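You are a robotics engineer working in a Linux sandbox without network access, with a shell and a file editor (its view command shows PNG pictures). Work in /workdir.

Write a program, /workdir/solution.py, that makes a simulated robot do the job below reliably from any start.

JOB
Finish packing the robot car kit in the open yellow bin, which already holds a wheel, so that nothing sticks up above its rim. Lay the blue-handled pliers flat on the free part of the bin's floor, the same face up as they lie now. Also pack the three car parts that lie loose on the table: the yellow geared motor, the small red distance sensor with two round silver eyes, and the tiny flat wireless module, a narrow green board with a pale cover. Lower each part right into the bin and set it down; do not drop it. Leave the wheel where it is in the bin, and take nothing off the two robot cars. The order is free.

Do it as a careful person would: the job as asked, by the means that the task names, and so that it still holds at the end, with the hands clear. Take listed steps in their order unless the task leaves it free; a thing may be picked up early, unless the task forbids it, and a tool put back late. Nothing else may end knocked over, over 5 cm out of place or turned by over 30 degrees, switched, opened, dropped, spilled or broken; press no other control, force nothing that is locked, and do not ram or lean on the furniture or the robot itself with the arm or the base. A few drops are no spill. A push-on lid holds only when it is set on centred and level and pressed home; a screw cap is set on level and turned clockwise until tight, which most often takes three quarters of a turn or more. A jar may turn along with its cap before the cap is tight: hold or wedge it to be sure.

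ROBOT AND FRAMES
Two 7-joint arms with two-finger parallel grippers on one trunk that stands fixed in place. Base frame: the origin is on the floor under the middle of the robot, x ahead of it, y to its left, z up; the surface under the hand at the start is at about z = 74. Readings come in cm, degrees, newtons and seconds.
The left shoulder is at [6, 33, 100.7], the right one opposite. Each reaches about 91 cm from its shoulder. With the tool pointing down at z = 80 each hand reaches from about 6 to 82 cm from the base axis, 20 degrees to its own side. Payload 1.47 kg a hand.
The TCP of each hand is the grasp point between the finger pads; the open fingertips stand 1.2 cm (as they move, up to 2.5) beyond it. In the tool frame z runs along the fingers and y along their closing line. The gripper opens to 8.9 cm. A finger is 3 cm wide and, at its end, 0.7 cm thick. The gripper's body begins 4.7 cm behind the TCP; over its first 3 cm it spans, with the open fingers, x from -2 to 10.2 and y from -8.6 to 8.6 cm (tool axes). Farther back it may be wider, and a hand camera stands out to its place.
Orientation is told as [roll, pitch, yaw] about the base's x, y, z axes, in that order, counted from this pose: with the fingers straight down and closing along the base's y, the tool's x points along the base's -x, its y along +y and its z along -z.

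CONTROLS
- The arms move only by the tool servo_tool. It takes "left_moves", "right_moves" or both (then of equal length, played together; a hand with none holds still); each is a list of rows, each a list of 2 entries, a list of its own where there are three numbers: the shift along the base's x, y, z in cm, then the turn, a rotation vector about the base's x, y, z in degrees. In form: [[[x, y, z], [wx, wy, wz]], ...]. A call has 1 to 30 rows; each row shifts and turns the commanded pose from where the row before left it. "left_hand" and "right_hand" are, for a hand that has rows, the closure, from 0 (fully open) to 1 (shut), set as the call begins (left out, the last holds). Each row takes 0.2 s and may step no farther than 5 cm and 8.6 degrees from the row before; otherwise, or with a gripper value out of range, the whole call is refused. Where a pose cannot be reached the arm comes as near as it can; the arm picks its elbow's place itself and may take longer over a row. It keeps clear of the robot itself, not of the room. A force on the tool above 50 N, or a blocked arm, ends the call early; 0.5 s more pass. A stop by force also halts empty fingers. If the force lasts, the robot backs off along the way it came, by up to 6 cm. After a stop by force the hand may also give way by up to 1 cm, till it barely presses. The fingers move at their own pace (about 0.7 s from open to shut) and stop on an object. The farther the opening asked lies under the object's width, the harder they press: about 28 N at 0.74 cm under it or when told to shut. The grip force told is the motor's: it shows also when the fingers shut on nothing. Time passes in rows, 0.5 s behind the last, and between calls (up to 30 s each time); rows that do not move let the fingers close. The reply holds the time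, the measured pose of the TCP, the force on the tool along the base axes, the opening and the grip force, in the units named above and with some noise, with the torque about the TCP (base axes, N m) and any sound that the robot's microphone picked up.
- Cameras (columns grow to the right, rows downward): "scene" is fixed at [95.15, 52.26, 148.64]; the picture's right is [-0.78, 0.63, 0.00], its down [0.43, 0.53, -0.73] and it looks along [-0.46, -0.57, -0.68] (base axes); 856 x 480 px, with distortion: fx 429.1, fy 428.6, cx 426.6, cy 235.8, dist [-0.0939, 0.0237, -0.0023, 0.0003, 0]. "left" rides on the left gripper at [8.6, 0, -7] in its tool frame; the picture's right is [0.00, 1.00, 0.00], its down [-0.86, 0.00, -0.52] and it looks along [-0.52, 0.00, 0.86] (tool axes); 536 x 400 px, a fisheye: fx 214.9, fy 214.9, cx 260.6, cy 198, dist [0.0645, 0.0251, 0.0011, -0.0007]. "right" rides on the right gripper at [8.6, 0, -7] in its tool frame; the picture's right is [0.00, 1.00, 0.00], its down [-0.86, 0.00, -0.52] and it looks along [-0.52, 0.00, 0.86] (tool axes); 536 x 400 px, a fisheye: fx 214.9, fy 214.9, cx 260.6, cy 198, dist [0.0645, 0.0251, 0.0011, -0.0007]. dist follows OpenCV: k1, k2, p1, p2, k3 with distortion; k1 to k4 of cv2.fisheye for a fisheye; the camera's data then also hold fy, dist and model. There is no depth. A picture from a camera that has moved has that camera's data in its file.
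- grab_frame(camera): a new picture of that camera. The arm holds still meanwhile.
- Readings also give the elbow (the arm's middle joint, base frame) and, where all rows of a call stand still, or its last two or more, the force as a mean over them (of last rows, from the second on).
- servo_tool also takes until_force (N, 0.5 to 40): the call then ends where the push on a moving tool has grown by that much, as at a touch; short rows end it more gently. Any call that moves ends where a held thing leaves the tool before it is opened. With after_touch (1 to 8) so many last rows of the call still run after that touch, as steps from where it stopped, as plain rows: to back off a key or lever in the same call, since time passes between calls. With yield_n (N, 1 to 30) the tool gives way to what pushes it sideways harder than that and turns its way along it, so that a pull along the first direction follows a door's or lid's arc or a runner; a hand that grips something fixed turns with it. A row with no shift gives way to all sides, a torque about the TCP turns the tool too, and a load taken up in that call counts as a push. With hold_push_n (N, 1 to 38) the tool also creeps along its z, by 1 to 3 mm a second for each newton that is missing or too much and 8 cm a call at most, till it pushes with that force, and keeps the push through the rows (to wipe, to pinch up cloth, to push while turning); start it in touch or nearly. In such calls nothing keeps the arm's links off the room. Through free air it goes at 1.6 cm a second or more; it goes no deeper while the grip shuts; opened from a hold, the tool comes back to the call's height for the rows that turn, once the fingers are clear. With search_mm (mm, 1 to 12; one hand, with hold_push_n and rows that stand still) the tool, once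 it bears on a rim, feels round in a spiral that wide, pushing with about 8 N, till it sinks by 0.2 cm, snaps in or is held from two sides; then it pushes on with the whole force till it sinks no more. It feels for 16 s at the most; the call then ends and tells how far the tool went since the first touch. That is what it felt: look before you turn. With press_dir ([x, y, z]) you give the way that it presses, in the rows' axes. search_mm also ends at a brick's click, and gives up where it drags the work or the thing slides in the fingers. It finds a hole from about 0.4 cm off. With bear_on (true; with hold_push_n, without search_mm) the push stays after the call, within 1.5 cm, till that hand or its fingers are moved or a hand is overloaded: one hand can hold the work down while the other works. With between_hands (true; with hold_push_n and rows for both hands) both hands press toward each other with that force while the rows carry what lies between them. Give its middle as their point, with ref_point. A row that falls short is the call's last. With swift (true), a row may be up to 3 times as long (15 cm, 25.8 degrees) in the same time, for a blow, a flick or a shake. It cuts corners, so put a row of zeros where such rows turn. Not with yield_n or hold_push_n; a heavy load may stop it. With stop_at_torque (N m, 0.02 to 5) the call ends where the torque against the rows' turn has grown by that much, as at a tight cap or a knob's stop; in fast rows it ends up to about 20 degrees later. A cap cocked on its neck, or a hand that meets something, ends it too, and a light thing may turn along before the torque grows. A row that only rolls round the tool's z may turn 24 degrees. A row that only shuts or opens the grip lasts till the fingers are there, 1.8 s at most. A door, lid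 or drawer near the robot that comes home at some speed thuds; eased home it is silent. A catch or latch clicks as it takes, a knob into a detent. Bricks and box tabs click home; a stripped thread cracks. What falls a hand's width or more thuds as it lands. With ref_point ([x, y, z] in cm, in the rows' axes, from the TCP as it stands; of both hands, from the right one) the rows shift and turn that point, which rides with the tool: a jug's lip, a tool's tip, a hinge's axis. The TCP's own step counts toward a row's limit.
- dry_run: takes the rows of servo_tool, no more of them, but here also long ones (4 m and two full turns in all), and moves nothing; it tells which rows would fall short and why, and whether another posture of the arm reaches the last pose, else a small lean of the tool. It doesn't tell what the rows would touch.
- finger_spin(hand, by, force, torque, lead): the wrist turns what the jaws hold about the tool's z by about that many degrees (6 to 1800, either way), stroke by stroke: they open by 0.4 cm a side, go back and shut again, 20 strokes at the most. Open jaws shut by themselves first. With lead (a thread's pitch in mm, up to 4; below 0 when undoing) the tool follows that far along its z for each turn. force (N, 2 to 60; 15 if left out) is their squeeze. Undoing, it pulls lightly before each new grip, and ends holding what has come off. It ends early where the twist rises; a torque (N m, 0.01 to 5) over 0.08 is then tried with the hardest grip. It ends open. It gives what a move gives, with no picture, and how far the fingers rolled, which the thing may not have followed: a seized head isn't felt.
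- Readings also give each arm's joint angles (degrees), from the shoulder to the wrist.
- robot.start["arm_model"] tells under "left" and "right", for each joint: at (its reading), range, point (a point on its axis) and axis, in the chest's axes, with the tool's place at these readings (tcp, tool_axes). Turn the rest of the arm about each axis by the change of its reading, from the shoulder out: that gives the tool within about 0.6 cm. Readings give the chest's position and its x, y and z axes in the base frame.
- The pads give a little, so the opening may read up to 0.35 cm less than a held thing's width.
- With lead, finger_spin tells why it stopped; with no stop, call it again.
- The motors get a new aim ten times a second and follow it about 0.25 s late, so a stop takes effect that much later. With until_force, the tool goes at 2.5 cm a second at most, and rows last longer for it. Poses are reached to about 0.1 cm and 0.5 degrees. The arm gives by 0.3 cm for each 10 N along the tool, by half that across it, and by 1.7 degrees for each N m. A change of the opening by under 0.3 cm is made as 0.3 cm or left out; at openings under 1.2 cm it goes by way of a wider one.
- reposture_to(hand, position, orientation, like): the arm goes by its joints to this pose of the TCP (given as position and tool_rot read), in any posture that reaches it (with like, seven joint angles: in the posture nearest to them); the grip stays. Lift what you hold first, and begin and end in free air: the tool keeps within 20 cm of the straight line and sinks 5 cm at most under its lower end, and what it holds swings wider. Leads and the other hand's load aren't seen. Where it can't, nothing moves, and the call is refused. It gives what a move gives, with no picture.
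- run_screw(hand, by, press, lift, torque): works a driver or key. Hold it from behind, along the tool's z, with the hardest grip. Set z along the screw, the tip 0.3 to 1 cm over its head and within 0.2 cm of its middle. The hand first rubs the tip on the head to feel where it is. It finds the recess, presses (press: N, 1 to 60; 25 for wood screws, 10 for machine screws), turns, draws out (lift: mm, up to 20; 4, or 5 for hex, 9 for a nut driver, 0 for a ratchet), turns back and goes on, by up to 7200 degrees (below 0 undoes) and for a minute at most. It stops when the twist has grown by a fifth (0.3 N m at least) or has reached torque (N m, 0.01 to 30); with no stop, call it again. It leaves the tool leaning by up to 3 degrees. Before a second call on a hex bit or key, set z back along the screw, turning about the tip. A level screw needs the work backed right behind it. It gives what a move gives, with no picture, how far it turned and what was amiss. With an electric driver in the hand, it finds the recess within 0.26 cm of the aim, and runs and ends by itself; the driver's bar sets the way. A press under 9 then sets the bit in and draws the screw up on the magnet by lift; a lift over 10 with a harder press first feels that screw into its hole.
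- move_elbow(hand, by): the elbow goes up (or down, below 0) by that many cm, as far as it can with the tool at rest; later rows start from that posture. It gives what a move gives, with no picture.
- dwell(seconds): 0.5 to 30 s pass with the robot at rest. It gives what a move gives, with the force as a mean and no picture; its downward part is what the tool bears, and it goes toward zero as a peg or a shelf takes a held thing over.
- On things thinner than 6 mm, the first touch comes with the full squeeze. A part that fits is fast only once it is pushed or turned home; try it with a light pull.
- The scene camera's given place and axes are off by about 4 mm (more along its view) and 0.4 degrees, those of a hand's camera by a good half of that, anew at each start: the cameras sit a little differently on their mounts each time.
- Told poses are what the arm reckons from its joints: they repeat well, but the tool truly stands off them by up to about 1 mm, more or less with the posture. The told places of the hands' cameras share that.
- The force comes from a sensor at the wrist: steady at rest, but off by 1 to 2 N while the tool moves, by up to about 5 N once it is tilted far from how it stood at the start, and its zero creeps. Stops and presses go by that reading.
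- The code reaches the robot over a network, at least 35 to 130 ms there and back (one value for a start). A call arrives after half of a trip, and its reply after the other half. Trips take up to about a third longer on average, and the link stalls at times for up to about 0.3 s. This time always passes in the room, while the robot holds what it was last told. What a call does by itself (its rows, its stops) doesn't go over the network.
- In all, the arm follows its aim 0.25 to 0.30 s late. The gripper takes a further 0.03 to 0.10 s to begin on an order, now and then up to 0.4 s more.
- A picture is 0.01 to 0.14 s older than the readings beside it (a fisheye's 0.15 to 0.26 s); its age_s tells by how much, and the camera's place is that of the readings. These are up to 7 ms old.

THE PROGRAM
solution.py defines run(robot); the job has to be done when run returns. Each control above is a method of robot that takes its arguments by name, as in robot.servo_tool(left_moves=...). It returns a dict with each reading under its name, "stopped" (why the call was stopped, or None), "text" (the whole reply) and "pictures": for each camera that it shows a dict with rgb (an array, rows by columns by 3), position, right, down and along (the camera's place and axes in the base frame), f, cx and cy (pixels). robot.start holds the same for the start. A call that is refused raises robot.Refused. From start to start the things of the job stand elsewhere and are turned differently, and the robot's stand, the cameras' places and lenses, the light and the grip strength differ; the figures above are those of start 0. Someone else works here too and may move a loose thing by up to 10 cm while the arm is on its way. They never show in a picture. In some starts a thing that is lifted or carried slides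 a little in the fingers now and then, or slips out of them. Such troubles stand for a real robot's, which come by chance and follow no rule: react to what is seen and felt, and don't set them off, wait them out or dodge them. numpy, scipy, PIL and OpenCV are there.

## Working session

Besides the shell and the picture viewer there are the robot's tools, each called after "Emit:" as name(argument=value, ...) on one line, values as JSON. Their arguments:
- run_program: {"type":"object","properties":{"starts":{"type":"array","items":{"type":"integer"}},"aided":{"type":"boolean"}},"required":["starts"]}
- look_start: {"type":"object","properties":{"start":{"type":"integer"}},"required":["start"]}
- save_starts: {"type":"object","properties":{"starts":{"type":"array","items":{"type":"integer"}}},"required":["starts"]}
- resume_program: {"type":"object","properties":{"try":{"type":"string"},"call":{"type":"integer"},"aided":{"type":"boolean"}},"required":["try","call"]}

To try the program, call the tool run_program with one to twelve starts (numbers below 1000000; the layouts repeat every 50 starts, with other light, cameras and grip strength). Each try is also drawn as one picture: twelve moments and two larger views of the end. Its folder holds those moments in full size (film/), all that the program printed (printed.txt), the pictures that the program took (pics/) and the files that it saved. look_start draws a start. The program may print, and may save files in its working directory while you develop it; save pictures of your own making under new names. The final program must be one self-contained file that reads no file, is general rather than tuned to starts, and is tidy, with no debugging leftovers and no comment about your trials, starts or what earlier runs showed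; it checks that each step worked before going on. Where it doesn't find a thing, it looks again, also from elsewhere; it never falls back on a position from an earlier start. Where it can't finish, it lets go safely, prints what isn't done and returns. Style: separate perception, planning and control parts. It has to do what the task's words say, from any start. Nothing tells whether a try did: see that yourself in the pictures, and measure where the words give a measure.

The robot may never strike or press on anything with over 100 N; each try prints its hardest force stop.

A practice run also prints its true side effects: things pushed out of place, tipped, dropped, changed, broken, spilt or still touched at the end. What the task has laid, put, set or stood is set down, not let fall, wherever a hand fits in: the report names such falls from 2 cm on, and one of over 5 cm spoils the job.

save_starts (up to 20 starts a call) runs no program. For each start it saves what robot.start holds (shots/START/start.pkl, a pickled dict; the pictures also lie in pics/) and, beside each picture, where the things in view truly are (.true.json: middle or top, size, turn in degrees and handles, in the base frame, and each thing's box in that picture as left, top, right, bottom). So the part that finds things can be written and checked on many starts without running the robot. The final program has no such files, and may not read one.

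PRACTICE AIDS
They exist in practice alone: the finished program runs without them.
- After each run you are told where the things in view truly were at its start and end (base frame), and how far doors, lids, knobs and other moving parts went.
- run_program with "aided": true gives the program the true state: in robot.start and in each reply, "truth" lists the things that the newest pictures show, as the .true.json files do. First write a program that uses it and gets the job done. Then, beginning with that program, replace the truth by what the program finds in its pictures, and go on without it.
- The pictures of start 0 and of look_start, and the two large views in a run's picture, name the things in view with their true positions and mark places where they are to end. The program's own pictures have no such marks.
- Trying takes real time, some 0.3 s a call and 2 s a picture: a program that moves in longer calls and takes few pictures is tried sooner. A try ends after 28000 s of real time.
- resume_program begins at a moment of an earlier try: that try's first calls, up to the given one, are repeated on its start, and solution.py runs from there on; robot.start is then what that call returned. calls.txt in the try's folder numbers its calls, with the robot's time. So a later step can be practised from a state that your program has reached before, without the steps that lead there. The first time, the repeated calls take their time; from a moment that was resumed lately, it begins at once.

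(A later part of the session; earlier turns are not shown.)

```bash
cd /workdir; sed -n 331,650p src/g_plan.py
```

```text
def way_in(kinematics, obstacles, grasp, thing):
    """The high pose from which an arm comes down to a grasp, or None if it cannot get there and lift the thing."""
    tool, stand_off, load = grasp.tool_pose(thing), grasp.approach(thing)[0], grasp.load(thing)
    outward = heading(bearing(thing.position - kinematics.shoulder))
    if not all(reaches(kinematics, obstacles, pose) for pose in (tool.shifted(outward), stand_off)):
        return None
    if way_up(kinematics, obstacles, lift_off(obstacles, load, tool), load.points, SAFE_Z) is None:
        return None
    return way_up(kinematics, obstacles, stand_off, hand_points(round(grasp.opening, 1)), SAFE_Z)


def plain_set_down(floor, thing):
    """The level in the bin (its floor, if there is room) and the cost of setting down from a plain grasp."""
    grasps = [grasp for grasp in grasp_choices(floor.kind, thing)
              if grasp.awkwardness() < 0.1 and grasp.tilt >= 0]
    for level in LEVELS:
        costs = [cost for grasp in grasps for cost, _ in floor.options(grasp.load(thing), level)[:1]]
        if costs:
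            return level, min(costs)
    return FLOOR_HEIGHT, 5.0


def plan_pick(scene, sighting, arms, last_hand, shunned):
    """The cheapest clear and reachable grasp, counting what it leaves for setting the thing down."""
    kind, thing = sighting.kind, sighting.pose
    obstacles, floor = scene.obstacle_field(kind), FloorPlan(scene, kind)
    level, plain_cost = plain_set_down(floor, thing)
    best, options = None, {}
    for cost, grasp in clear_grasps(grasp_choices(kind, thing), thing, obstacles, shunned):
        if best is not None and (cost + plain_cost - 0.9 >= best.cost or len(options) >= 60):
            break
        key = (id(grasp.site), grasp.flip, grasp.tilt, grasp.lean)
        if key in options:
            continue
        load = grasp.load(thing)
        for hand, kinematics in arms.items():
            entry = way_in(kinematics, obstacles, grasp, thing)
            if entry is None:
                continue
            if key not in options:
                options[key] = floor.options(load, level)
            place_cost, target = first_reachable(kinematics, obstacles, scene.bin_pose, options[key], load.points)
            if place_cost > plain_cost + REGRASP_COST:
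                place_cost, target = plain_cost + REGRASP_COST, None
            stretch = np.linalg.norm((thing.position - kinematics.shoulder)[:2])
            total = cost + place_cost + 0.005 * stretch + 0.05 * (hand != last_hand)
            if best is None or total < best.cost:
                best = Plan(hand, grasp, entry, target, level, total, cost)
    return best


def plan_set_down(scene, kinematics, load, tool, level, shunned):
    """The best tool pose at touch-down in the bin's frame, rather one that turns the tool little, or None."""
    def bother(pose):
        return angle_between(pose.axes, axes) / 200 + sum(alike(pose, other, 2.0, 40.0) for other in shunned)

    axes = (scene.bin_pose.inverse() @ tool).axes
    options = [(cost + bother(pose), pose) for cost, pose in FloorPlan(scene, load.kind, 1.0).options(load, level)]
    options.sort(key=lambda item: item[0])
    return first_reachable(kinematics, scene.obstacle_field(), scene.bin_pose, options, load.points)[1]


def lift_off(obstacles, load, tool):
    """Where to lift a load first: straight up or, where there is more room that way, back along the fingers."""
    def tightness(end):
        return sum(np.maximum(0, 1.5 - obstacles(pose.apply(load.points))).sum() for pose in blend(tool, end, 1.0))

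    ends = [tool.shifted(5.0 * (1 - share) * UP - share * STAND_OFF * tool.axes[:, 2]) for share in (0.0, 0.5, 1.0)]
    return min(ends, key=tightness)


def crossings(shoulder, load, start, end):
    """Ways between two poses at one height: direct, or turning the upright tool at either end or within easy reach."""
    def upright(place, pose):
        tool = load.cradled(Pose(place, tool_axes(tool_angles(pose.axes)[0])))
        return at_height(tool, load.points, lowest(start, load.points))

    outward = heading(bearing((start.position + end.position) / 2 - shoulder))
    hubs = [end.position, start.position] + [shoulder + reach * outward for reach in EASY_REACHES]
    legs = [(load.cradled(start), load.cradled(end)), (start, load.cradled(end))]
    legs += [(upright(place, start), upright(place, end)) for place in hubs]
    for first, last in legs:
        short = wrap(tool_angles(last.axes)[0] - tool_angles(first.axes)[0])
        for extra_yaw in (0.0, -360.0 * np.sign(short)):
            yield through([start, first]) + blend(first, last, 3.0, extra_yaw) + through([last, end])


def plan_carry(scene, kinematics, load, tool, joints, goal):
    """Closely spaced poses on the lowest clear way to the goal, rather one with room for a load that sags; or None."""
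    obstacles, points = scene.obstacle_field(), load.points
    least = max(lowest(goal, points), min(lowest(tool, points), SAFE_Z))
    for needed, height in itertools.product((4.0, 1.5), steps(least, max(least, SAFE_Z), 3.0)):
        start, end = (way_up(kinematics, obstacles, pose, points, height) for pose in (tool, goal))
        if start is None or end is None:
            continue
        for crossing in crossings(kinematics.shoulder, load, start, end):
            poses = through([tool, start]) + crossing + through([end, goal])
            if clearance(obstacles, crossing, points) > needed and kinematics.tracks(joints, poses):
                return poses
    return None


def headroom(obstacles):
    """How far each place on the table lies outside (or inside) the obstacles; a hand needs more room higher up."""
    room = np.minimum(obstacles.values[:, :, 12:].min(2) / 1.6, obstacles.values.min(2))
    room = room - ndimage.distance_transform_edt(room <= 0, obstacles.cell)
    return Field(obstacles.origin, obstacles.cell, room[..., None])


def open_place(scene, kinematics, load, tools, suits=None):
    """A pose near one of the tool's, and turned like it, that sets the load down in the open; or None.

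    The tool's poses are in order of preference. `suits` may tell whether a pose of the thing will do.
    """
    obstacles, clutter, points = scene.obstacle_field(), scene.clutter, load.points
    margin = ndimage.distance_transform_edt(clutter.table) * clutter.CELL
    room = np.minimum(headroom(obstacles).values[..., 0], margin)[::3, ::3].ravel()
    places, room = lattice(clutter.axes[0][::3], clutter.axes[1][::3], [0.0])[room > 3], room[room > 3]
    stretch = np.linalg.norm((places - kinematics.shoulder)[:, :2], axis=1)
    costs = np.maximum(0, 6.5 - room) ** 2 + 0.5 * np.maximum(0, stretch - 66) + 0.5 * np.maximum(0, 40 - stretch)
    options = []
    for rank, tool in enumerate(load.cradled(tool, 10.0) for tool in tools):
        shifts = places - (tool @ load.held).position * [1, 1, 0]
        poses = map(at_height(tool, points, TABLE_Z).shifted, shifts)
        options += zip(costs + 0.1 * np.linalg.norm(shifts, axis=1) + rank, poses)
    for _, pose in sorted(options, key=lambda item: item[0]):
        if (clearance(obstacles, [pose], points) > 1.5 and reaches(kinematics, obstacles, pose)
                and (suits is None or suits(pose @ load.held))):
            return pose
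    return None


@dataclass
class Stroke:
    """A move of the pliers' jaws that rakes a thing out from under the clutter's edge.

    The jaws go in along their length on a course, from `run_up` before the thing, and at the end draw back by
    `run_out`. Each kind of stroke gives the thing's `track` and the `pliers_poses`.
    """
    thing: Sighting
    course: float
    length: int
    run_up: float = field(default=0.0, init=False)
    run_out: float = field(default=0.0, init=False)

    def tool_poses(self, load):
        return [pose @ load.held.inverse() for pose in self.pliers_poses(self.ROLL * load.site.free_side[1])]

    def same_way(self, other):
        return (type(self) is type(other) and abs(self.course - other.course) < 20
                and alike(self.thing.pose, other.thing.pose, 2.5, ANY_ANGLE))


@dataclass
class Sweep(Stroke):
    """The jaws go in beside the thing and push it across, swinging like a wiper.

    They meet it at `contact` ahead of the pliers' middle.
    """
    side: int
    contact: float
    swing: float

    GAP = 1.55
    PITCH = 8.0
    ROLL = 8.0
    CLEAR_BEHIND = -3.0

    def frames(self):
        """Level frames on the table under the jaws while they go across, a centimetre apart."""
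        pose, across = self.thing.pose, self.side * heading(self.course + 90)
        beside = (pose.apply(self.thing.kind.points(20.0)) @ across).max() - pose.position @ across + self.GAP
        frames = [flat_pose(*(pose.position + beside * across)[:2], self.course)]
        for course in self.course - self.side * self.swing * np.linspace(0, 1, self.length + 1)[1:]:
            frames.append(Pose(frames[-1].position + heading(course - 90 * self.side), turn(course)))
        return frames

    def track(self):
        return [frame @ self.frames[0].inverse() @ self.thing.pose for frame in self.frames]

    def pliers_poses(self, roll=0.0):
        first, last = self.frames[0], self.frames[-1]
        aside = last.shifted(self.side * last.axes[:, 1])
        going = [first.shifted(-back * first.axes[:, 0]) for back in steps(self.run_up, 0, 1.0)[:-1]] + self.frames
        leaving = [aside.shifted(-back * last.axes[:, 0]) for back in steps(0, self.run_out, 1.5)]
        axes = turn(0, self.PITCH, roll)
        offset = at_height(Pose(-self.contact * axes[:, 0], axes), PLIERS.points(20.0), 0.0)
        return [frame @ offset for frame in going + leaving]

    def awkwardness(self):
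        return 2.0 * (self.contact - 5.2) + 0.01 * self.swing


@dataclass
class Pull(Stroke):
    """The jaws go in over a flat thing and dip behind it; their sloping underside draws it back by its far edge."""
    pitch: float

    NOD = 6.0
    NOD_POINT = np.array([-4.5, 0.0, 0.0])
    ROLL = 14.0
    CLEAR_BEHIND = -5.0

    def track(self):
        return [self.thing.pose.shifted(-back * heading(self.course)) for back in range(self.length + 1)]

    def pliers_poses(self, roll=0.0):
        def drawn_back(pose, distances):
            return [pose.shifted(-distance * along) for distance in distances]

        thing, along = self.thing.pose, heading(self.course)
        offsets = self.thing.kind.points(0.3) @ thing.axes.T @ turn(self.course)
        behind = offsets[np.abs(offsets[:, 1]) < 0.6, 0].max() + 0.4 + 0.3 / np.tan(np.radians(self.pitch))
        corners, axes = PLIERS.points(20.0), turn(self.course, self.pitch, roll)
        middle = thing.position + behind * along - corners[:, 0].max() * axes[:, 0]
        dipped = at_height(Pose(middle, axes), corners, TABLE_Z)
        axes = turn(self.course, self.pitch - self.NOD, roll)
        raised = Pose(dipped.apply(self.NOD_POINT) - axes @ self.NOD_POINT, axes)
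        going = drawn_back(dipped, [self.run_up]) + drawn_back(raised, steps(self.run_up, 0, 1.0))
        pulling = drawn_back(dipped, range(self.length + 1))
        return going + pulling + drawn_back(raised, self.length + steps(0, self.run_out, 1.5))

    def awkwardness(self):
        return 0.1 * (18 - self.pitch)


def stroke_choices(sighting):
    for course, length, side in itertools.product(range(-90, 91, 10), (6, 9, 12, 15), (1, -1)):
        for contact, swing in itertools.product((5.2, 6.2), (0, 20, 40, 60)):
            if swing <= 5 * length:
                yield Sweep(sighting, course, length, side, contact, swing)
    if sighting.pose.apply(sighting.kind.points(20.0))[:, 2].max() < TABLE_Z + 0.8:
        for course, length, pitch in itertools.product(range(-90, 91, 5), (9, 12, 15, 18), (13, 18)):
            yield Pull(sighting, course, length, pitch)


def way_out(obstacles, pliers):
    """How far the pliers have to draw back along their length until their front half is free to rise, or None."""
    points, along = PLIERS.points(1.0), heading(bearing(pliers.axes[:, 0]))
    raised = np.vstack([pliers.apply(points[points[:, 0] > -3]) + UP * height for height in steps(0, 6, 1.5)])
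    return next((back for back in range(6, 20) if obstacles(raised - back * along).min() > 1.5), None)


def intrusion(obstacles, room, poses, points):
    """About how much room that may be taken (in cubic cm) the points go through.

    It counts the more, the deeper it lies in the clutter, and the higher: close to the table it is mostly mere shade.
    """
    swept = np.vstack([pose.apply(points) for pose in poses])
    cells = 0.5 * np.unique(np.round(swept[obstacles(swept) < LEAST_ROOM] / 0.5), axis=0)
    if not len(cells):
        return 0.0
    weights = 0.5 + (np.minimum(room(cells), 0) / 4) ** 4 + 6.0 * np.clip(cells[:, 2] - TABLE_Z - 1.5, 0, 1)
    return weights.sum() / 8


def rated_strokes(scene, sighting, tried):
    """Strokes with their costs, cheapest first: they keep out of the clutter and leave the thing in the open."""
    obstacles = scene.obstacle_field(sighting.kind, PLIERS)
    room, points = headroom(obstacles), PLIERS.points()
    rated = []
    for stroke in stroke_choices(sighting):
        rooms = room(np.array([pose.position for pose in stroke.track]))
        if rooms[-1] < max(rooms[0], 0) + 1.0:
            continue
        pliers = stroke.pliers_poses()
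        stroke.run_up, stroke.run_out = way_out(obstacles, pliers[0]), way_out(obstacles, pliers[-1])
        if stroke.run_up is None or stroke.run_out is None:
            continue
        pliers = stroke.pliers_poses()
        if clearance(obstacles, pliers[::2], points[points[:, 0] < stroke.CLEAR_BEHIND]) > LEAST_ROOM:
            cost = (0.1 * intrusion(obstacles, room, pliers, points)
                    + 0.2 * intrusion(obstacles, room, stroke.track, sighting.kind.points())
                    + 1.5 * (rooms[0] - rooms.min()) + 0.2 * max(0.0, 6.0 - rooms[-1]) ** 2
                    + stroke.awkwardness() + 0.1 * stroke.length + 0.15 * stroke.track[-1].position[0]
                    + 8.0 * sum(map(stroke.same_way, tried)))
            rated.append((cost, stroke))
    return sorted(rated, key=lambda item: item[0])


def rake_picks(scene, arms, shunned):
    """Picks of the pliers far back on a handle. Those without an entry have no room where the pliers lie now."""
    pliers, obstacles = scene.loose[PLIERS].pose, scene.obstacle_field(PLIERS)
    grasps = [grasp for grasp in grasp_choices(PLIERS, pliers) if grasp.site.point[0] < -3 and not grasp.lean]
    costs = {id(grasp): cost for cost, grasp in clear_grasps(grasps, pliers, obstacles, shunned)}
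    for grasp, (hand, kinematics) in itertools.product(grasps, arms.items()):
        entry = way_in(kinematics, obstacles, grasp, pliers) if id(grasp) in costs else None
        cost = costs[id(grasp)] if entry else grasp.awkwardness() + 2 * REGRASP_COST
        yield Plan(hand, grasp, entry, None, FLOOR_HEIGHT, cost, cost)


def plan_rake(scene, sighting, arms, shunned, tried):
    """A pick of the pliers and a stroke to make with them, or two Nones.

    As a last resort the hand may graze the clutter's fringe.
    """
    obstacles = scene.obstacle_field(sighting.kind, PLIERS)
    picks = [(pick, pick.grasp.load(scene.loose[PLIERS].pose)) for pick in rake_picks(scene, arms, shunned)]
    best, least, depths = (None, None), np.inf, headroom(obstacles)
    for (stroke_cost, stroke), (pick, load) in itertools.product(rated_strokes(scene, sighting, tried), picks):
        if stroke_cost + pick.cost >= least:
            continue
        kinematics, tools, hand = arms[pick.hand], stroke.tool_poses(load), hand_points(round(load.width, 1))
        room = clearance(obstacles, tools, hand)
        graze = intrusion(obstacles, depths, tools, hand) if room < LEAST_ROOM else 0.0
        cost = stroke_cost + pick.cost + 2 * crowding(room) + 15 * (room < 0.7) + 0.2 * graze
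        if (graze < 35 and cost < least and all(reaches(kinematics, obstacles, tool) for tool in tools[::4])
                and kinematics.tracks(kinematics.solve(tools[0]), tools)
                and all(way_up(kinematics, obstacles, tool.shifted(UP * 2), load.points, SAFE_Z)
                        for tool in (tools[0], tools[-1]))):
            best, least = (pick, stroke), cost
    return best
```

```bash
cd /workdir; sed -n 1,350p src/h_control.py
```

```text
# ======================================================================================================
# Control
# ======================================================================================================

class Setback(Exception):
    """A step did not work out and has to be tried afresh."""


class DeadEnd(Setback):
    """A setback that trying again will not mend."""


class Link:
    """The robot and its newest readings."""

    def __init__(self, robot):
        self.robot = robot
        self.readings = robot.start

    def call(self, control, **arguments):
        try:
            self.readings = getattr(self.robot, control)(**arguments)
        except self.robot.Refused as refusal:
            raise Setback(f"{control} was refused: {refusal}") from refusal
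        return self.readings["stopped"]


class Arm:
    """One arm with its gripper, its camera and what it holds."""
    STILL = [[0.0, 0.0, 0.0], [0.0, 0.0, 0.0]]
    CREEP = 0.08

    def __init__(self, link, name):
        self.link, self.name = link, name
        self.kinematics = Kinematics(link.robot.start, name)
        self.first_picture = (link.robot.start["pictures"][name], self.pose, self.opening)
        self.camera = Camera(*self.first_picture[:2])
        self.side = np.sign(self.kinematics.shoulder[1])
        self.load = None

    def reading(self, key):
        return np.array(self.link.readings[f"{self.name}_{key}"], float)

    @property
    def pose(self):
        return Pose(self.reading("position"), tool_axes(*self.reading("tool_rot")[::-1]))

    @property
    def joints(self):
        return np.radians(self.reading("joint angles"))

    @property
    def opening(self):
        return float(np.clip(self.reading("grip_width"), 0.0, FULL_OPENING))

    @property
    def points(self):
        return self.load.points if self.load else hand_points(round(self.opening, 1))

    def call(self, control, **arguments):
        """Use a control and make sure that the load is still there afterwards."""
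        stopped = self.link.call(control, **arguments)
        if self.load and stopped:
            self.link.call("dwell", seconds=0.8)
        if self.load and self.opening < 0.25:
            self.load = None
            raise Setback("it slipped out of the fingers")
        return stopped

    def servo(self, rows, **options):
        for first in range(0, len(rows), 30):
            stopped = self.call("servo_tool", **{f"{self.name}_moves": rows[first:first + 30]}, **options)
            if stopped:
                return stopped
        return None

    def follow(self, poses, **options):
        """Go through closely spaced poses; tells why the move was cut short, if it was."""
        rows = [[(b.position - a.position).tolist(),
                 Rotation.from_matrix(b.axes @ a.axes.T).as_rotvec(degrees=True).tolist()]
                for a, b in zip([self.pose] + poses, poses)]
        return self.servo(rows, **options)

    def travel(self, poses, **options):
        """Go through closely spaced poses and check that the tool got to the last."""
        stopped = self.follow(poses, **options)
        if not stopped and not alike(self.pose, poses[-1], 0.25, 1.2) and alike(self.pose, poses[-1], 3.0, 15.0):
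            stopped = self.follow(blend(self.pose, poses[-1], 1.0), **options)
        if stopped or not alike(self.pose, poses[-1], 0.5, 2.5):
            raise Setback(stopped or "the tool did not get to its pose")

    def move(self, pose, spacing=3.5, **options):
        self.travel(blend(self.pose, pose, spacing), **options)

    def swing(self, pose):
        """Go to a pose high above the table by the joints, ending with the elbow up."""
        joints = self.kinematics.solve(pose)
        if joints is None:
            raise Setback("a pose is out of reach")
        stopped = self.call("reposture_to", hand=self.name, position=pose.position.tolist(),
                            orientation=tool_angles(pose.axes)[::-1].tolist(), like=np.degrees(joints).tolist())
        if stopped:
            raise Setback(stopped)

    def set_opening(self, opening):
        self.servo([self.STILL] * 2, **{f"{self.name}_hand": float(np.clip(1 - opening / FULL_OPENING, 0, 1))})

    def release(self, play):
        """Open the fingers by a little and return where that leaves the thing."""
        sighting, self.load = self.load.sighting(self.pose), None
        self.set_opening(self.opening + play)
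        return sighting

    def feel_down(self, depth, force):
        """Creep down until something is touched; tells whether it was."""
        rows = [[[0.0, 0.0, -self.CREEP], [0.0, 0.0, 0.0]]] * int(np.ceil(depth / self.CREEP))
        return self.servo(rows, until_force=force) is not None

    def picture(self):
        self.call("dwell", seconds=0.5)
        return self.link.robot.grab_frame(camera=self.name)["pictures"][self.name], self.pose, self.opening

    def look(self):
        return View(self.camera, *self.picture())

    def parking(self):
        return Pose(np.array([28.0, 45.0 * self.side, SAFE_Z + 10]), tool_axes(120 * self.side))


class Team:
    """Both arms. One at a time works over the table while the other waits at the side."""

    def __init__(self, robot):
        self.link = Link(robot)
        self.arms = {name: Arm(self.link, name) for name in ("left", "right")}
        self.active = None
        self.scene = None

    def rise(self, arm):
        """Take the hand up to where it can swing freely."""
        if lowest(arm.pose, arm.points) < SAFE_Z - 0.6:
            top = self.scene and way_up(arm.kinematics, self.scene.obstacle_field(), arm.pose, arm.points, SAFE_Z)
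            arm.move(top or at_height(arm.pose, arm.points, SAFE_Z))

    def park(self, arm):
        if not alike(arm.pose, arm.parking(), 2.0):
            self.rise(arm)
            arm.swing(arm.parking())

    def withdraw(self):
        for arm in self.arms.values():
            try:
                self.park(arm)
            except Setback as setback:
                print(f"The {arm.name} hand did not get clear: {setback}")

    def bring(self, arm, pose, opening):
        """Bring an empty hand to a pose high above the table."""
        for other in self.arms.values():
            if other is not arm:
                self.park(other)
        self.active = arm
        self.rise(arm)
        if abs(arm.opening - opening) > 0.3:
            arm.set_opening(opening)
        arm.swing(pose)

    def picture_from(self, arm, place, tilts):
        """A picture with the camera high above the table, or None where the arm cannot get there."""
        pose = viewpoint(arm.kinematics, arm.camera.mount, np.r_[place[:2], TABLE_Z], tilts)
        if pose is None:
            return None
        try:
            self.bring(arm, pose, FULL_OPENING)
        except Setback:
            return None
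        return arm.picture()

    def low_picture_from(self, arm, place):
        """A slanting picture from low over the table, or None where there is no room for that."""
        poses = low_viewpoint(arm.kinematics, arm.camera.mount, self.scene.obstacle_field(), np.r_[place[:2], TABLE_Z])
        if poses is None:
            return None
        try:
            self.bring(arm, poses[0], NARROW_OPENING)
            arm.move(poses[1])
        except Setback:
            return None
        return arm.picture()

    def nearest_arm(self, place):
        return min(self.arms.values(),
                   key=lambda arm: np.linalg.norm(place - arm.kinematics.shoulder) - 8 * (arm is self.active))


class Scout:
    """Takes the pictures and keeps the scene up to date."""
    SEEN = 0.48
    SEEN_IN_BIN = 0.42

    def __init__(self, team):
        self.team = team
        self.matchers = {kind: (ModuleMatcher if kind is MODULE else Matcher)(kind) for kind in KINDS}
        self.bin_matchers = {kind: BinMatcher(kind) for kind in KINDS}
        self.scene = None

    def sweep(self, arm, shift=0.0):
        """Pictures of this arm's half of the table."""
        for x, y in ((42, 37), (63, 37), (84, 37), (84, 12), (63, 12), (42, 12)):
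            picture = self.team.picture_from(arm, [x, (y + shift) * arm.side], (15, 0, 31) if x < 50 else (31, 40))
            if picture is not None:
                yield picture

    def first_views(self, arm):
        """Views of this arm's half of the table, whose pictures also serve to calibrate its camera."""
        pictures = [arm.first_picture, *self.sweep(arm)]
        arm.camera.calibrate([picture for picture, _, _ in pictures])
        return [View(arm.camera, *picture) for picture in pictures]

    def survey(self):
        """Find the bin and the things, and map the free room."""
        arms = self.team.arms.values()
        views = [view for arm in arms for view in self.first_views(arm)]
        bin_pose = find_bin(views)
        for shift in (-8.0, 8.0):
            if bin_pose is None:
                views = [view for arm in arms for view in self.look_over(arm, shift)]
                bin_pose = find_bin(views)
        if bin_pose is None:
            raise DeadEnd("the bin is not to be seen")
        self.scene = self.team.scene = Scene(bin_pose, find_wheel(views, bin_pose))
        for kind in KINDS:
            self.note(self.sightings(kind, views), kind.sure)
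        for view in views:
            self.map(view)

    def sightings(self, kind, views, expected=None, in_shade=False):
        """Where on the table the views may show a thing, best first; in the bin, if it is expected there."""
        in_bin = expected and self.scene.in_bin(expected.position)
        matcher = (self.bin_matchers if in_bin else self.matchers)[kind]

        def allowed(place):
            if in_bin:
                return self.scene.on_bin_floor(place)
            return not self.scene.in_bin(place) and (not expected or np.linalg.norm(place - expected.position) < 16)

        if expected:
            x, y, yaw = *expected.position[:2], bearing(expected.axes[:, 0])
            return matcher.search(views, allowed, [kind.resting(x, y, yaw, roll, matcher.LEVEL) for roll in kind.rolls])
        hints = ShadeMatcher().hints(views, allowed) if in_shade and kind is MODULE else []
        return matcher.search(views, allowed, hints)

    def note(self, sightings, least):
        """Enter the best of the sightings in the scene if it scores high enough; tells whether it did."""
        if not sightings or sightings[0].score < least:
            return False
        self.scene.loose[sightings[0].kind] = sightings[0]
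        return True

    def recognise(self, kind, views, expected):
        """Enter a thing if the views show it about where it is expected or, beyond doubt, a little way off."""
        def near(sighting):
            return alike(sighting.pose, expected, 3.0, ANY_ANGLE)

        found = [sighting for sighting in self.sightings(kind, views, expected)
                 if near(sighting) or sighting.score >= kind.sure]
        found.sort(key=lambda sighting: -sighting.score - 0.1 * near(sighting) - 0.06 * alike(sighting.pose, expected))
        return self.note(found, self.SEEN)

    def map(self, view):
        in_sight = [sighting for kind, sighting in self.scene.loose.items()
                    if self.matchers[kind].scores(view, [sighting.pose])[0][0] > 0.4]
        self.scene.clutter.carve(view, in_sight, self.scene.bin_pose)

    def look_over(self, arm, shift=0.0):
        return (View(arm.camera, *picture) for picture in self.sweep(arm, shift))

    def look_into_bin(self):
        """Views from above the bin, one at a time."""
        for offset in ((0, -4), (0, 4), (0, -11), (6, -2)):
            picture = self.team.picture_from(self.team.active, self.scene.bin_pose.apply([*offset, 0]), (31, 15, 0))
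            if picture is not None:
                yield View(self.team.active.camera, *picture)

    def look_around(self, place):
        """Views from above and about a place, one at a time."""
        arm = self.team.nearest_arm(place)
        axes = turn(bearing(place - arm.kinematics.shoulder))
        for offset in ((0, 0), (6, 9), (6, -9), (-10, 8), (-10, -8), (12, 0)):
            picture = self.team.picture_from(arm, place + axes @ [*offset, 0], (31, 45, 15, 0))
            if picture is not None:
                view = View(arm.camera, *picture)
                self.map(view)
                yield view

    def look_low(self, places):
        """Views from low over those of the places where there is room, one at a time."""
        for place in places:
            arm = self.team.nearest_arm(place)
            picture = self.team.low_picture_from(arm, place)
            if picture is not None:
                view = View(arm.camera, *picture)
                self.map(view)
                yield view

    def look_closely(self, place):
        """Low views of a place from the sides that face the robot."""
        axes = turn(bearing(place - self.team.nearest_arm(place).kinematics.shoulder))
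        offsets = ((-15, 0), (-11, 8), (-11, -8), (-9, 0), (-5, 5), (-5, -5))
        return self.look_low(place + axes @ [*offset, 0] for offset in offsets)

    def look_past(self, place):
        """Low views of a place past the clutter that may hide it."""
        return self.look_low(open_sides(self.scene.clutter.distances(self.scene.bin_pose), place))

    def look_under(self):
        """Low views of the edges of the tall clutter, which may hide something."""
        places = lattice(steps(40, -40, 10), steps(50, 80, 10), [TABLE_Z])[:, [1, 0, 2]]
        return self.look_low(places[self.scene.clutter.distances(self.scene.bin_pose)(places + [14, 0, 8]) < 1.0])

    def locate(self, kind):
        """Look for a thing until sure of it: where it was last, all over the table, under the clutter's edges,
        and at last closely at each of the likeliest places."""
        last = self.scene.loose.get(kind)
        if last and last.score:
            return
        views = []
        for look in (self.look_around, self.look_past) if last else ():
            views += itertools.islice(look(last.pose.position), 3)
            if views and self.recognise(kind, views, last.pose):
                return
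        for arm in sorted(self.team.arms.values(), key=lambda arm: arm is not self.team.active):
            views += self.look_over(arm)
            if self.note(self.sightings(kind, views), kind.sure):
                return
        views += self.look_under()
        likely = []
        for sighting in self.sightings(kind, views, in_shade=True):
            if self.note([sighting], kind.sure):
                return
            if len(likely) < 3 and all(np.linalg.norm(sighting.pose.position - place) > 5 for place in likely):
                likely.append(sighting.pose.position)
        for place in likely:
            views += itertools.islice(self.look_past(place), 3)
        if not self.note(self.sightings(kind, views, in_shade=True), 0.95 * kind.sure):
            raise DeadEnd("it is not to be seen")

    def watch(self, place):
```

```bash
cd /workdir; sed -n 351,700p src/h_control.py
```

```text
        """A function that tells how far the clutter about a place has been pushed since the start."""
        robot = self.team.link.robot
        watch = Watch(robot.start["pictures"]["scene"], self.scene, place)
        return lambda: watch.shift(robot.grab_frame(camera="scene")["pictures"]["scene"])

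    @staticmethod
    def look_at_load(arm):
        """A view of the held thing, and where that should be. Pliers that hang open would catch on things."""
        view, carried, free_side = arm.look(), arm.load.sighting(arm.pose), arm.load.site.free_side
        if free_side and not alike(handle_pose(view, carried.pose, free_side[1]), carried.pose, np.inf, 10.0):
            raise Setback("they have swung open")
        return view, carried

    def measure_load(self, arm):
        """Correct the place of the held thing in the fingers from a picture over the table."""
        view, carried = self.look_at_load(arm)
        found = self.matchers[carried.kind].refine([view], carried.pose)
        if found.score > self.SEEN:
            arm.load = replace(arm.load, held=arm.pose.inverse() @ found.pose)

    def measure_over_bin(self, arm):
        """Measure the bin afresh from just above it, and the held thing too if it has clearly slid."""
        view, carried = self.look_at_load(arm)
        bin_pose = refit_bin(view, self.scene.bin_pose, carried)
        if bin_pose is None:
            raise Setback("the bin is not where it was")
        self.scene.bin_pose = bin_pose
        found = self.bin_matchers[carried.kind].refine([view], carried.pose)
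        slide = found.pose.position - carried.pose.position
        if found.score > 0.65 and np.linalg.norm(slide) > 0.9:
            arm.load = replace(arm.load, held=arm.pose.inverse() @ carried.pose.shifted(slide))

    def see_in_bin(self, kind, views):
        """Enter where in the bin the views show a thing; tells whether they do."""
        scene = self.scene
        expected = scene.bin_pose @ scene.packed[kind] if kind in scene.packed else scene.bin_pose
        found = self.sightings(kind, views, expected)
        if not found or found[0].score < self.SEEN_IN_BIN:
            return False
        scene.packed[kind] = scene.bin_pose.inverse() @ found[0].pose
        return True

    def confirm(self, kind):
        """Look into the bin for a thing that has left the hand, and note what has to be taken up again."""
        scene, views = self.scene, []
        scene.loose.pop(kind, None)
        for view in self.look_into_bin():
            views.append(view)
            if self.see_in_bin(kind, views):
                for other in [other for other in scene.packed if other is not kind]:
                    self.see_in_bin(other, views)
                if kind is PLIERS and not scene.lies_clear(kind):
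                    scene.loose[kind] = Sighting(kind, scene.bin_pose @ scene.packed[kind], 1.0)
                return
        if kind in scene.packed:
            if self.note(self.sightings(kind, list(self.look_over(self.team.active))), kind.sure):
                del scene.packed[kind]
            else:
                print(f"{kind.name}: it was set down in the bin, but is not to be seen there")


class Packer:
    """Handles one thing at a time: picks it up, carries it and sets it down."""
    TRIES = 6
    HARMLESS_PUSH = 1.3

    def __init__(self, team, scout):
        self.team, self.scout, self.scene = team, scout, scout.scene
        self.shunned = {kind: [] for kind in KINDS}
        self.strokes = []

    @property
    def chains(self):
        return {name: arm.kinematics for name, arm in self.team.arms.items()}

    def plan(self, kind):
        """Plan a pick, looking at the thing's surroundings from more sides while they seem tight; None if they are."""
        self.scout.locate(kind)
        place = self.scene.loose[kind].pose.position
        from_above, from_low = self.scout.look_around(place), self.scout.look_closely(place)
        for views, bearable in ((from_above, 1.2), (from_above, 1.2), (from_low, 4.0), (from_low, 4.0), ((), np.inf)):
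            plan = plan_pick(self.scene, self.scene.loose[kind], self.chains, self.team.active.name, self.shunned[kind])
            if plan is not None and plan.strain + (plan.target is None) * REGRASP_COST <= bearable:
                return plan
            list(itertools.islice(views, 3))
        return None

    def close_in(self, arm, plan):
        """Bring the hand to the stand-off and return the thing's pose as seen from there."""
        grasp, kind = plan.grasp, plan.grasp.kind
        expected = self.scene.loose[kind].pose
        self.team.bring(arm, plan.entry, grasp.opening)
        arm.move(grasp.approach(expected)[0])
        view = arm.look()
        self.scene.guess(kind, expected)
        seen = self.scout.recognise(kind, [view], expected)
        thing = self.scene.loose[kind].pose
        if grasp.site.free_side:
            thing, expected = (handle_pose(view, pose, -grasp.site.free_side[1]) for pose in (thing, expected))
        if not seen or not alike(thing, expected, 1.5, 15.0):
            raise Setback("it does not lie as it did")
        self.scout.map(view)
        if grasp_room(grasp, thing, self.scene.obstacle_field(kind)) < 0.1:
            raise Setback("the hand has no room there")
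        return thing

    def pinch(self, arm, grasp, thing):
        """Go down until the fingertips touch the surface, then close on the thing and lift it a little.

        The pliers are heavy for one handle, so that is taken as deep as can be.
        """
        approach, tool = grasp.approach(thing), grasp.tool_pose(thing)
        try:
            arm.move(approach[0])
            arm.move(approach[-1], 0.5, until_force=5.0)
            touched = arm.feel_down(LAST_DESCENT + 1.0, 2.5)
            if not touched or arm.pose.position[2] > tool.position[2] + 0.3:
                raise Setback("the fingertips did not meet the surface where it should be")
            growth = (tip_reach(grasp.site.width) - tip_reach(grasp.opening)) * -tool.axes[2, 2]
            arm.servo([[[0.0, 0.0, max(growth, 0.0) + TIP_GAP * (grasp.kind is not PLIERS)], [0.0, 0.0, 0.0]]])
            arm.set_opening(0.0)
            if abs(arm.opening - grasp.site.width) > 0.55:
                raise Setback(f"the fingers closed to {arm.opening:.1f} cm")
        except Setback:
            self.scene.guess(grasp.kind, thing)
            arm.set_opening(max(grasp.opening, arm.opening + RELEASE_PLAY))
            arm.travel(through([arm.pose, arm.pose.shifted(UP * LAST_DESCENT), approach[0]], 1.0))
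            raise
        load = grasp.load(thing)
        held = arm.pose.inverse() @ tool @ load.held
        arm.load = replace(load, held=held.shifted([0, -held.apply(grasp.site.point)[1], 0]), width=arm.opening)
        del self.scene.loose[grasp.kind]
        self.scene.packed.pop(grasp.kind, None)
        raised = arm.pose.shifted(UP * 0.4)
        arm.travel(through([arm.pose, raised, lift_off(self.scene.obstacle_field(), arm.load, raised)], 1.0))

    def carry(self, arm, goal):
        poses = plan_carry(self.scene, arm.kinematics, arm.load, arm.pose, arm.joints, goal)
        if poses is not None:
            arm.travel(poses)
            return
        top = way_up(arm.kinematics, self.scene.obstacle_field(), goal, arm.points, SAFE_Z)
        if top is None:
            raise Setback("there is no clear way to carry it")
        self.team.rise(arm)
        arm.swing(top)
        if arm.load.site.free_side:
            arm.travel(through([arm.pose, arm.load.cradled(top), top]))
        arm.move(goal, 3.0)

    def lower(self, arm, pose, depth):
        """Lower the load until it bears on something. If that is not near the pose, take it up again."""
        start = arm.pose
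        touched = (arm.follow(blend(start, pose.shifted(UP * 1.2), 0.5), until_force=5.0)
                   or arm.feel_down(1.2 + depth, 3.0))
        if touched and arm.pose.position[2] < pose.position[2] + 1.3:
            return True
        arm.move(start, 2.0)
        return False

    def stow(self, arm, plan):
        """Carry the load into the bin, set it down and take the hand out."""
        self.carry(arm, over_bin(self.scene.bin_pose @ plan.target, arm.points))
        shunned = []
        for _ in range(3):
            self.scout.measure_over_bin(arm)
            target = plan_set_down(self.scene, arm.kinematics, arm.load, arm.pose, plan.level, shunned)
            if target is None:
                break
            pose = self.scene.bin_pose @ target
            if not alike(arm.pose, over_bin(pose, arm.points), 3.0, 20.0):
                self.carry(arm, over_bin(pose, arm.points))
            arm.move(over_bin(pose, arm.points))
            if self.lower(arm, pose, plan.level + 0.8):
                sighting = arm.release(RELEASE_PLAY)
                self.scene.packed[sighting.kind] = self.scene.bin_pose.inverse() @ sighting.pose
                arm.move(over_bin(arm.pose, arm.points), 1.0)
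                return
            shunned.append(target)
        raise Setback("it could not be set down in the bin")

    def put_on_table(self, arm, tools, suits=None):
        """Set the load down at an open place near one of the given tool poses, where it can be taken anew."""
        pose = open_place(self.scene, arm.kinematics, arm.load, tools, suits)
        if pose is None:
            raise Setback("there is no open place for it")
        self.carry(arm, pose.shifted(UP * 4.0))
        if not self.lower(arm, pose, 1.2):
            raise Setback("it did not come to rest on the table")
        sighting = arm.release(1.0 if arm.load.kind is PLIERS else 2.0)
        self.scene.guess(sighting.kind, sighting.pose)
        arm.move(arm.pose.shifted(UP * 0.5 - arm.pose.axes[:, 2] * STAND_OFF), 2.0)

    def let_go(self, arm, tool):
        """Get rid of the load without letting it fall: on the open table, turned as it lay or as it is held now,
        else on whatever is below."""
        turned = turn(tool_angles(arm.pose.axes)[0] - tool_angles(tool.axes)[0]) @ tool.axes
        for near in (tool, Pose(arm.pose.position, turned)):
            if arm.load:
                with contextlib.suppress(Setback):
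                    self.put_on_table(arm, [near])
        if arm.load:
            start = arm.pose
            arm.follow(blend(start, at_height(start, arm.points, TABLE_Z - 1.0), 0.3), until_force=3.0)
            arm.release(RELEASE_PLAY)
            arm.move(start, 2.0)

    def go_gently(self, arm, poses, place):
        """Go through poses in short steps, and back again if the clutter about the place starts to move along."""
        pushed = self.scout.watch(place)
        limit = max(self.HARMLESS_PUSH, pushed() + 0.4)
        way = [arm.pose] + through([arm.pose] + poses, 0.35)
        for index in range(1, len(way), 2):
            try:
                arm.travel(way[index:index + 2], until_force=6.0)
                if pushed() > limit:
                    raise Setback("they push the clutter along")
            except Setback:
                arm.travel(through([arm.pose] + way[index - 1::-1], 0.4))
                raise

    def rake(self, arm, stroke):
        """Make a stroke with the held pliers. They give a little in the fingers as their jaws meet the table."""
        self.carry(arm, stroke.tool_poses(arm.load)[0].shifted(UP * 2.5))
        self.scout.measure_load(arm)
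        tools = stroke.tool_poses(arm.load)
        start = tools[0]
        arm.move(start.shifted(UP * 1.5))
        arm.follow(blend(arm.pose, start.shifted(-0.6 * UP), 0.15), until_force=4.0)
        lift = UP * (arm.pose.position[2] + 0.12 - start.position[2])
        self.strokes.append(stroke)
        self.scene.guess(stroke.thing.kind, stroke.thing.pose)
        try:
            self.go_gently(arm, [tool.shifted(lift) for tool in tools], stroke.thing.pose.position)
            self.scene.guess(stroke.thing.kind, stroke.track[-1])
        finally:
            arm.move(arm.pose.shifted(UP * 2.0))

    def handle(self, plan, use):
        """Pick a thing up and use it; tells whether that worked. If it is still held then, it goes on the table."""
        arm, kind = self.team.arms[plan.hand], plan.grasp.kind
        before, worked = self.scene.loose[kind], True
        try:
            self.pinch(arm, plan.grasp, self.close_in(arm, plan))
            use(arm)
        except Setback as setback:
            print(f"{kind.name}: {setback}")
            worked = False
            if alike(self.scene.loose.get(kind, before).pose, before.pose, 1.5, 15.0):
                self.shunned[kind].append(plan.grasp)
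        if arm.load:
            self.let_go(arm, plan.grasp.tool_pose(before.pose))
        if kind in self.scene.packed or kind not in self.scene.loose:
            self.scout.confirm(kind)
        return worked

    def take(self, plan):
        """One go at a thing, which ends in the bin or at a better place on the table."""
        self.handle(plan, lambda arm: plan.target and self.stow(arm, plan))

    def pack_neighbours(self, kind):
        """Pack the parts that lie near a thing, as far as the hand has room at them."""
        place = self.scene.loose[kind].pose.position
        for other, sighting in list(self.scene.loose.items()):
            if other not in (kind, PLIERS) and np.linalg.norm(sighting.pose.position - place) < 25:
                plan = self.plan(other)
                if plan is not None:
                    self.take(plan)

    def lay_ready(self, pick, course):
        """Lay the pliers, shut, about along a course at a place where a pick has room and is within reach."""
        def suits(pliers):
            return (grasp_room(pick.grasp, pliers, obstacles) > 1.5
                    and way_in(self.chains[pick.hand], obstacles, pick.grasp, pliers) is not None)

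        def lay(arm):
            poses = [Pose(place, turn(course + swing)) for swing in (0, 25, -25, 50, -50)]
            self.put_on_table(arm, [pose @ arm.load.held.inverse() for pose in poses], suits)

        plan = self.plan(PLIERS)
        if plan is not None:
            place, obstacles = self.scene.loose[PLIERS].pose.position, self.scene.obstacle_field(PLIERS)
            self.handle(plan, lay)

    def make_room(self, kind):
        """A plan to pick a thing up. While the hand has no room at it, it is raked out with the pliers."""
        for _ in range(self.TRIES):
            plan = self.plan(kind)
            if plan is not None:
                return plan
            pushed = self.scout.watch(self.scene.loose[kind].pose.position)
            if kind is PLIERS or PLIERS in self.scene.packed or pushed() > self.HARMLESS_PUSH + 1.0:
                break
            self.pack_neighbours(kind)
            self.scout.locate(PLIERS)
            sighting = self.scene.loose[kind]
            pick, stroke = plan_rake(self.scene, sighting, self.chains, self.shunned[PLIERS], self.strokes)
            if pick is None:
                break
            if pick.entry is None or not self.handle(pick, functools.partial(self.rake, stroke=stroke)):
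                self.lay_ready(pick, stroke.course)
        raise DeadEnd("there is no room for the hand at it")

    def pack(self, kind):
        self.take(self.make_room(kind))
        return self.scene.done(kind)

    def persist(self, step, kind):
        """Repeat a step until it tells that it is done, or the thing is packed."""
        for _ in range(self.TRIES):
            try:
                if self.scene.done(kind) or step(kind):
                    return
            except Setback as setback:
                print(f"{kind.name}: {setback}")
                if isinstance(setback, DeadEnd):
                    return

    def pack_all(self):
        """The pliers may be needed as a rake, so the parts that go in after them are checked for room first."""
        for kind in KINDS[KINDS.index(PLIERS) + 1:]:
            self.persist(self.make_room, kind)
        for kind in KINDS:
            self.persist(self.pack, kind)


def run(robot):
    team = Team(robot)
    scout = Scout(team)
    try:
        scout.survey()
        Packer(team, scout).pack_all()
    except Setback as setback:
        print(f"Stopped: {setback}")
    team.withdraw()
    left = [kind.name for kind in KINDS if not (scout.scene and scout.scene.done(kind))]
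    print("Not done: " + ", ".join(left) if left else "Everything is packed.")
```

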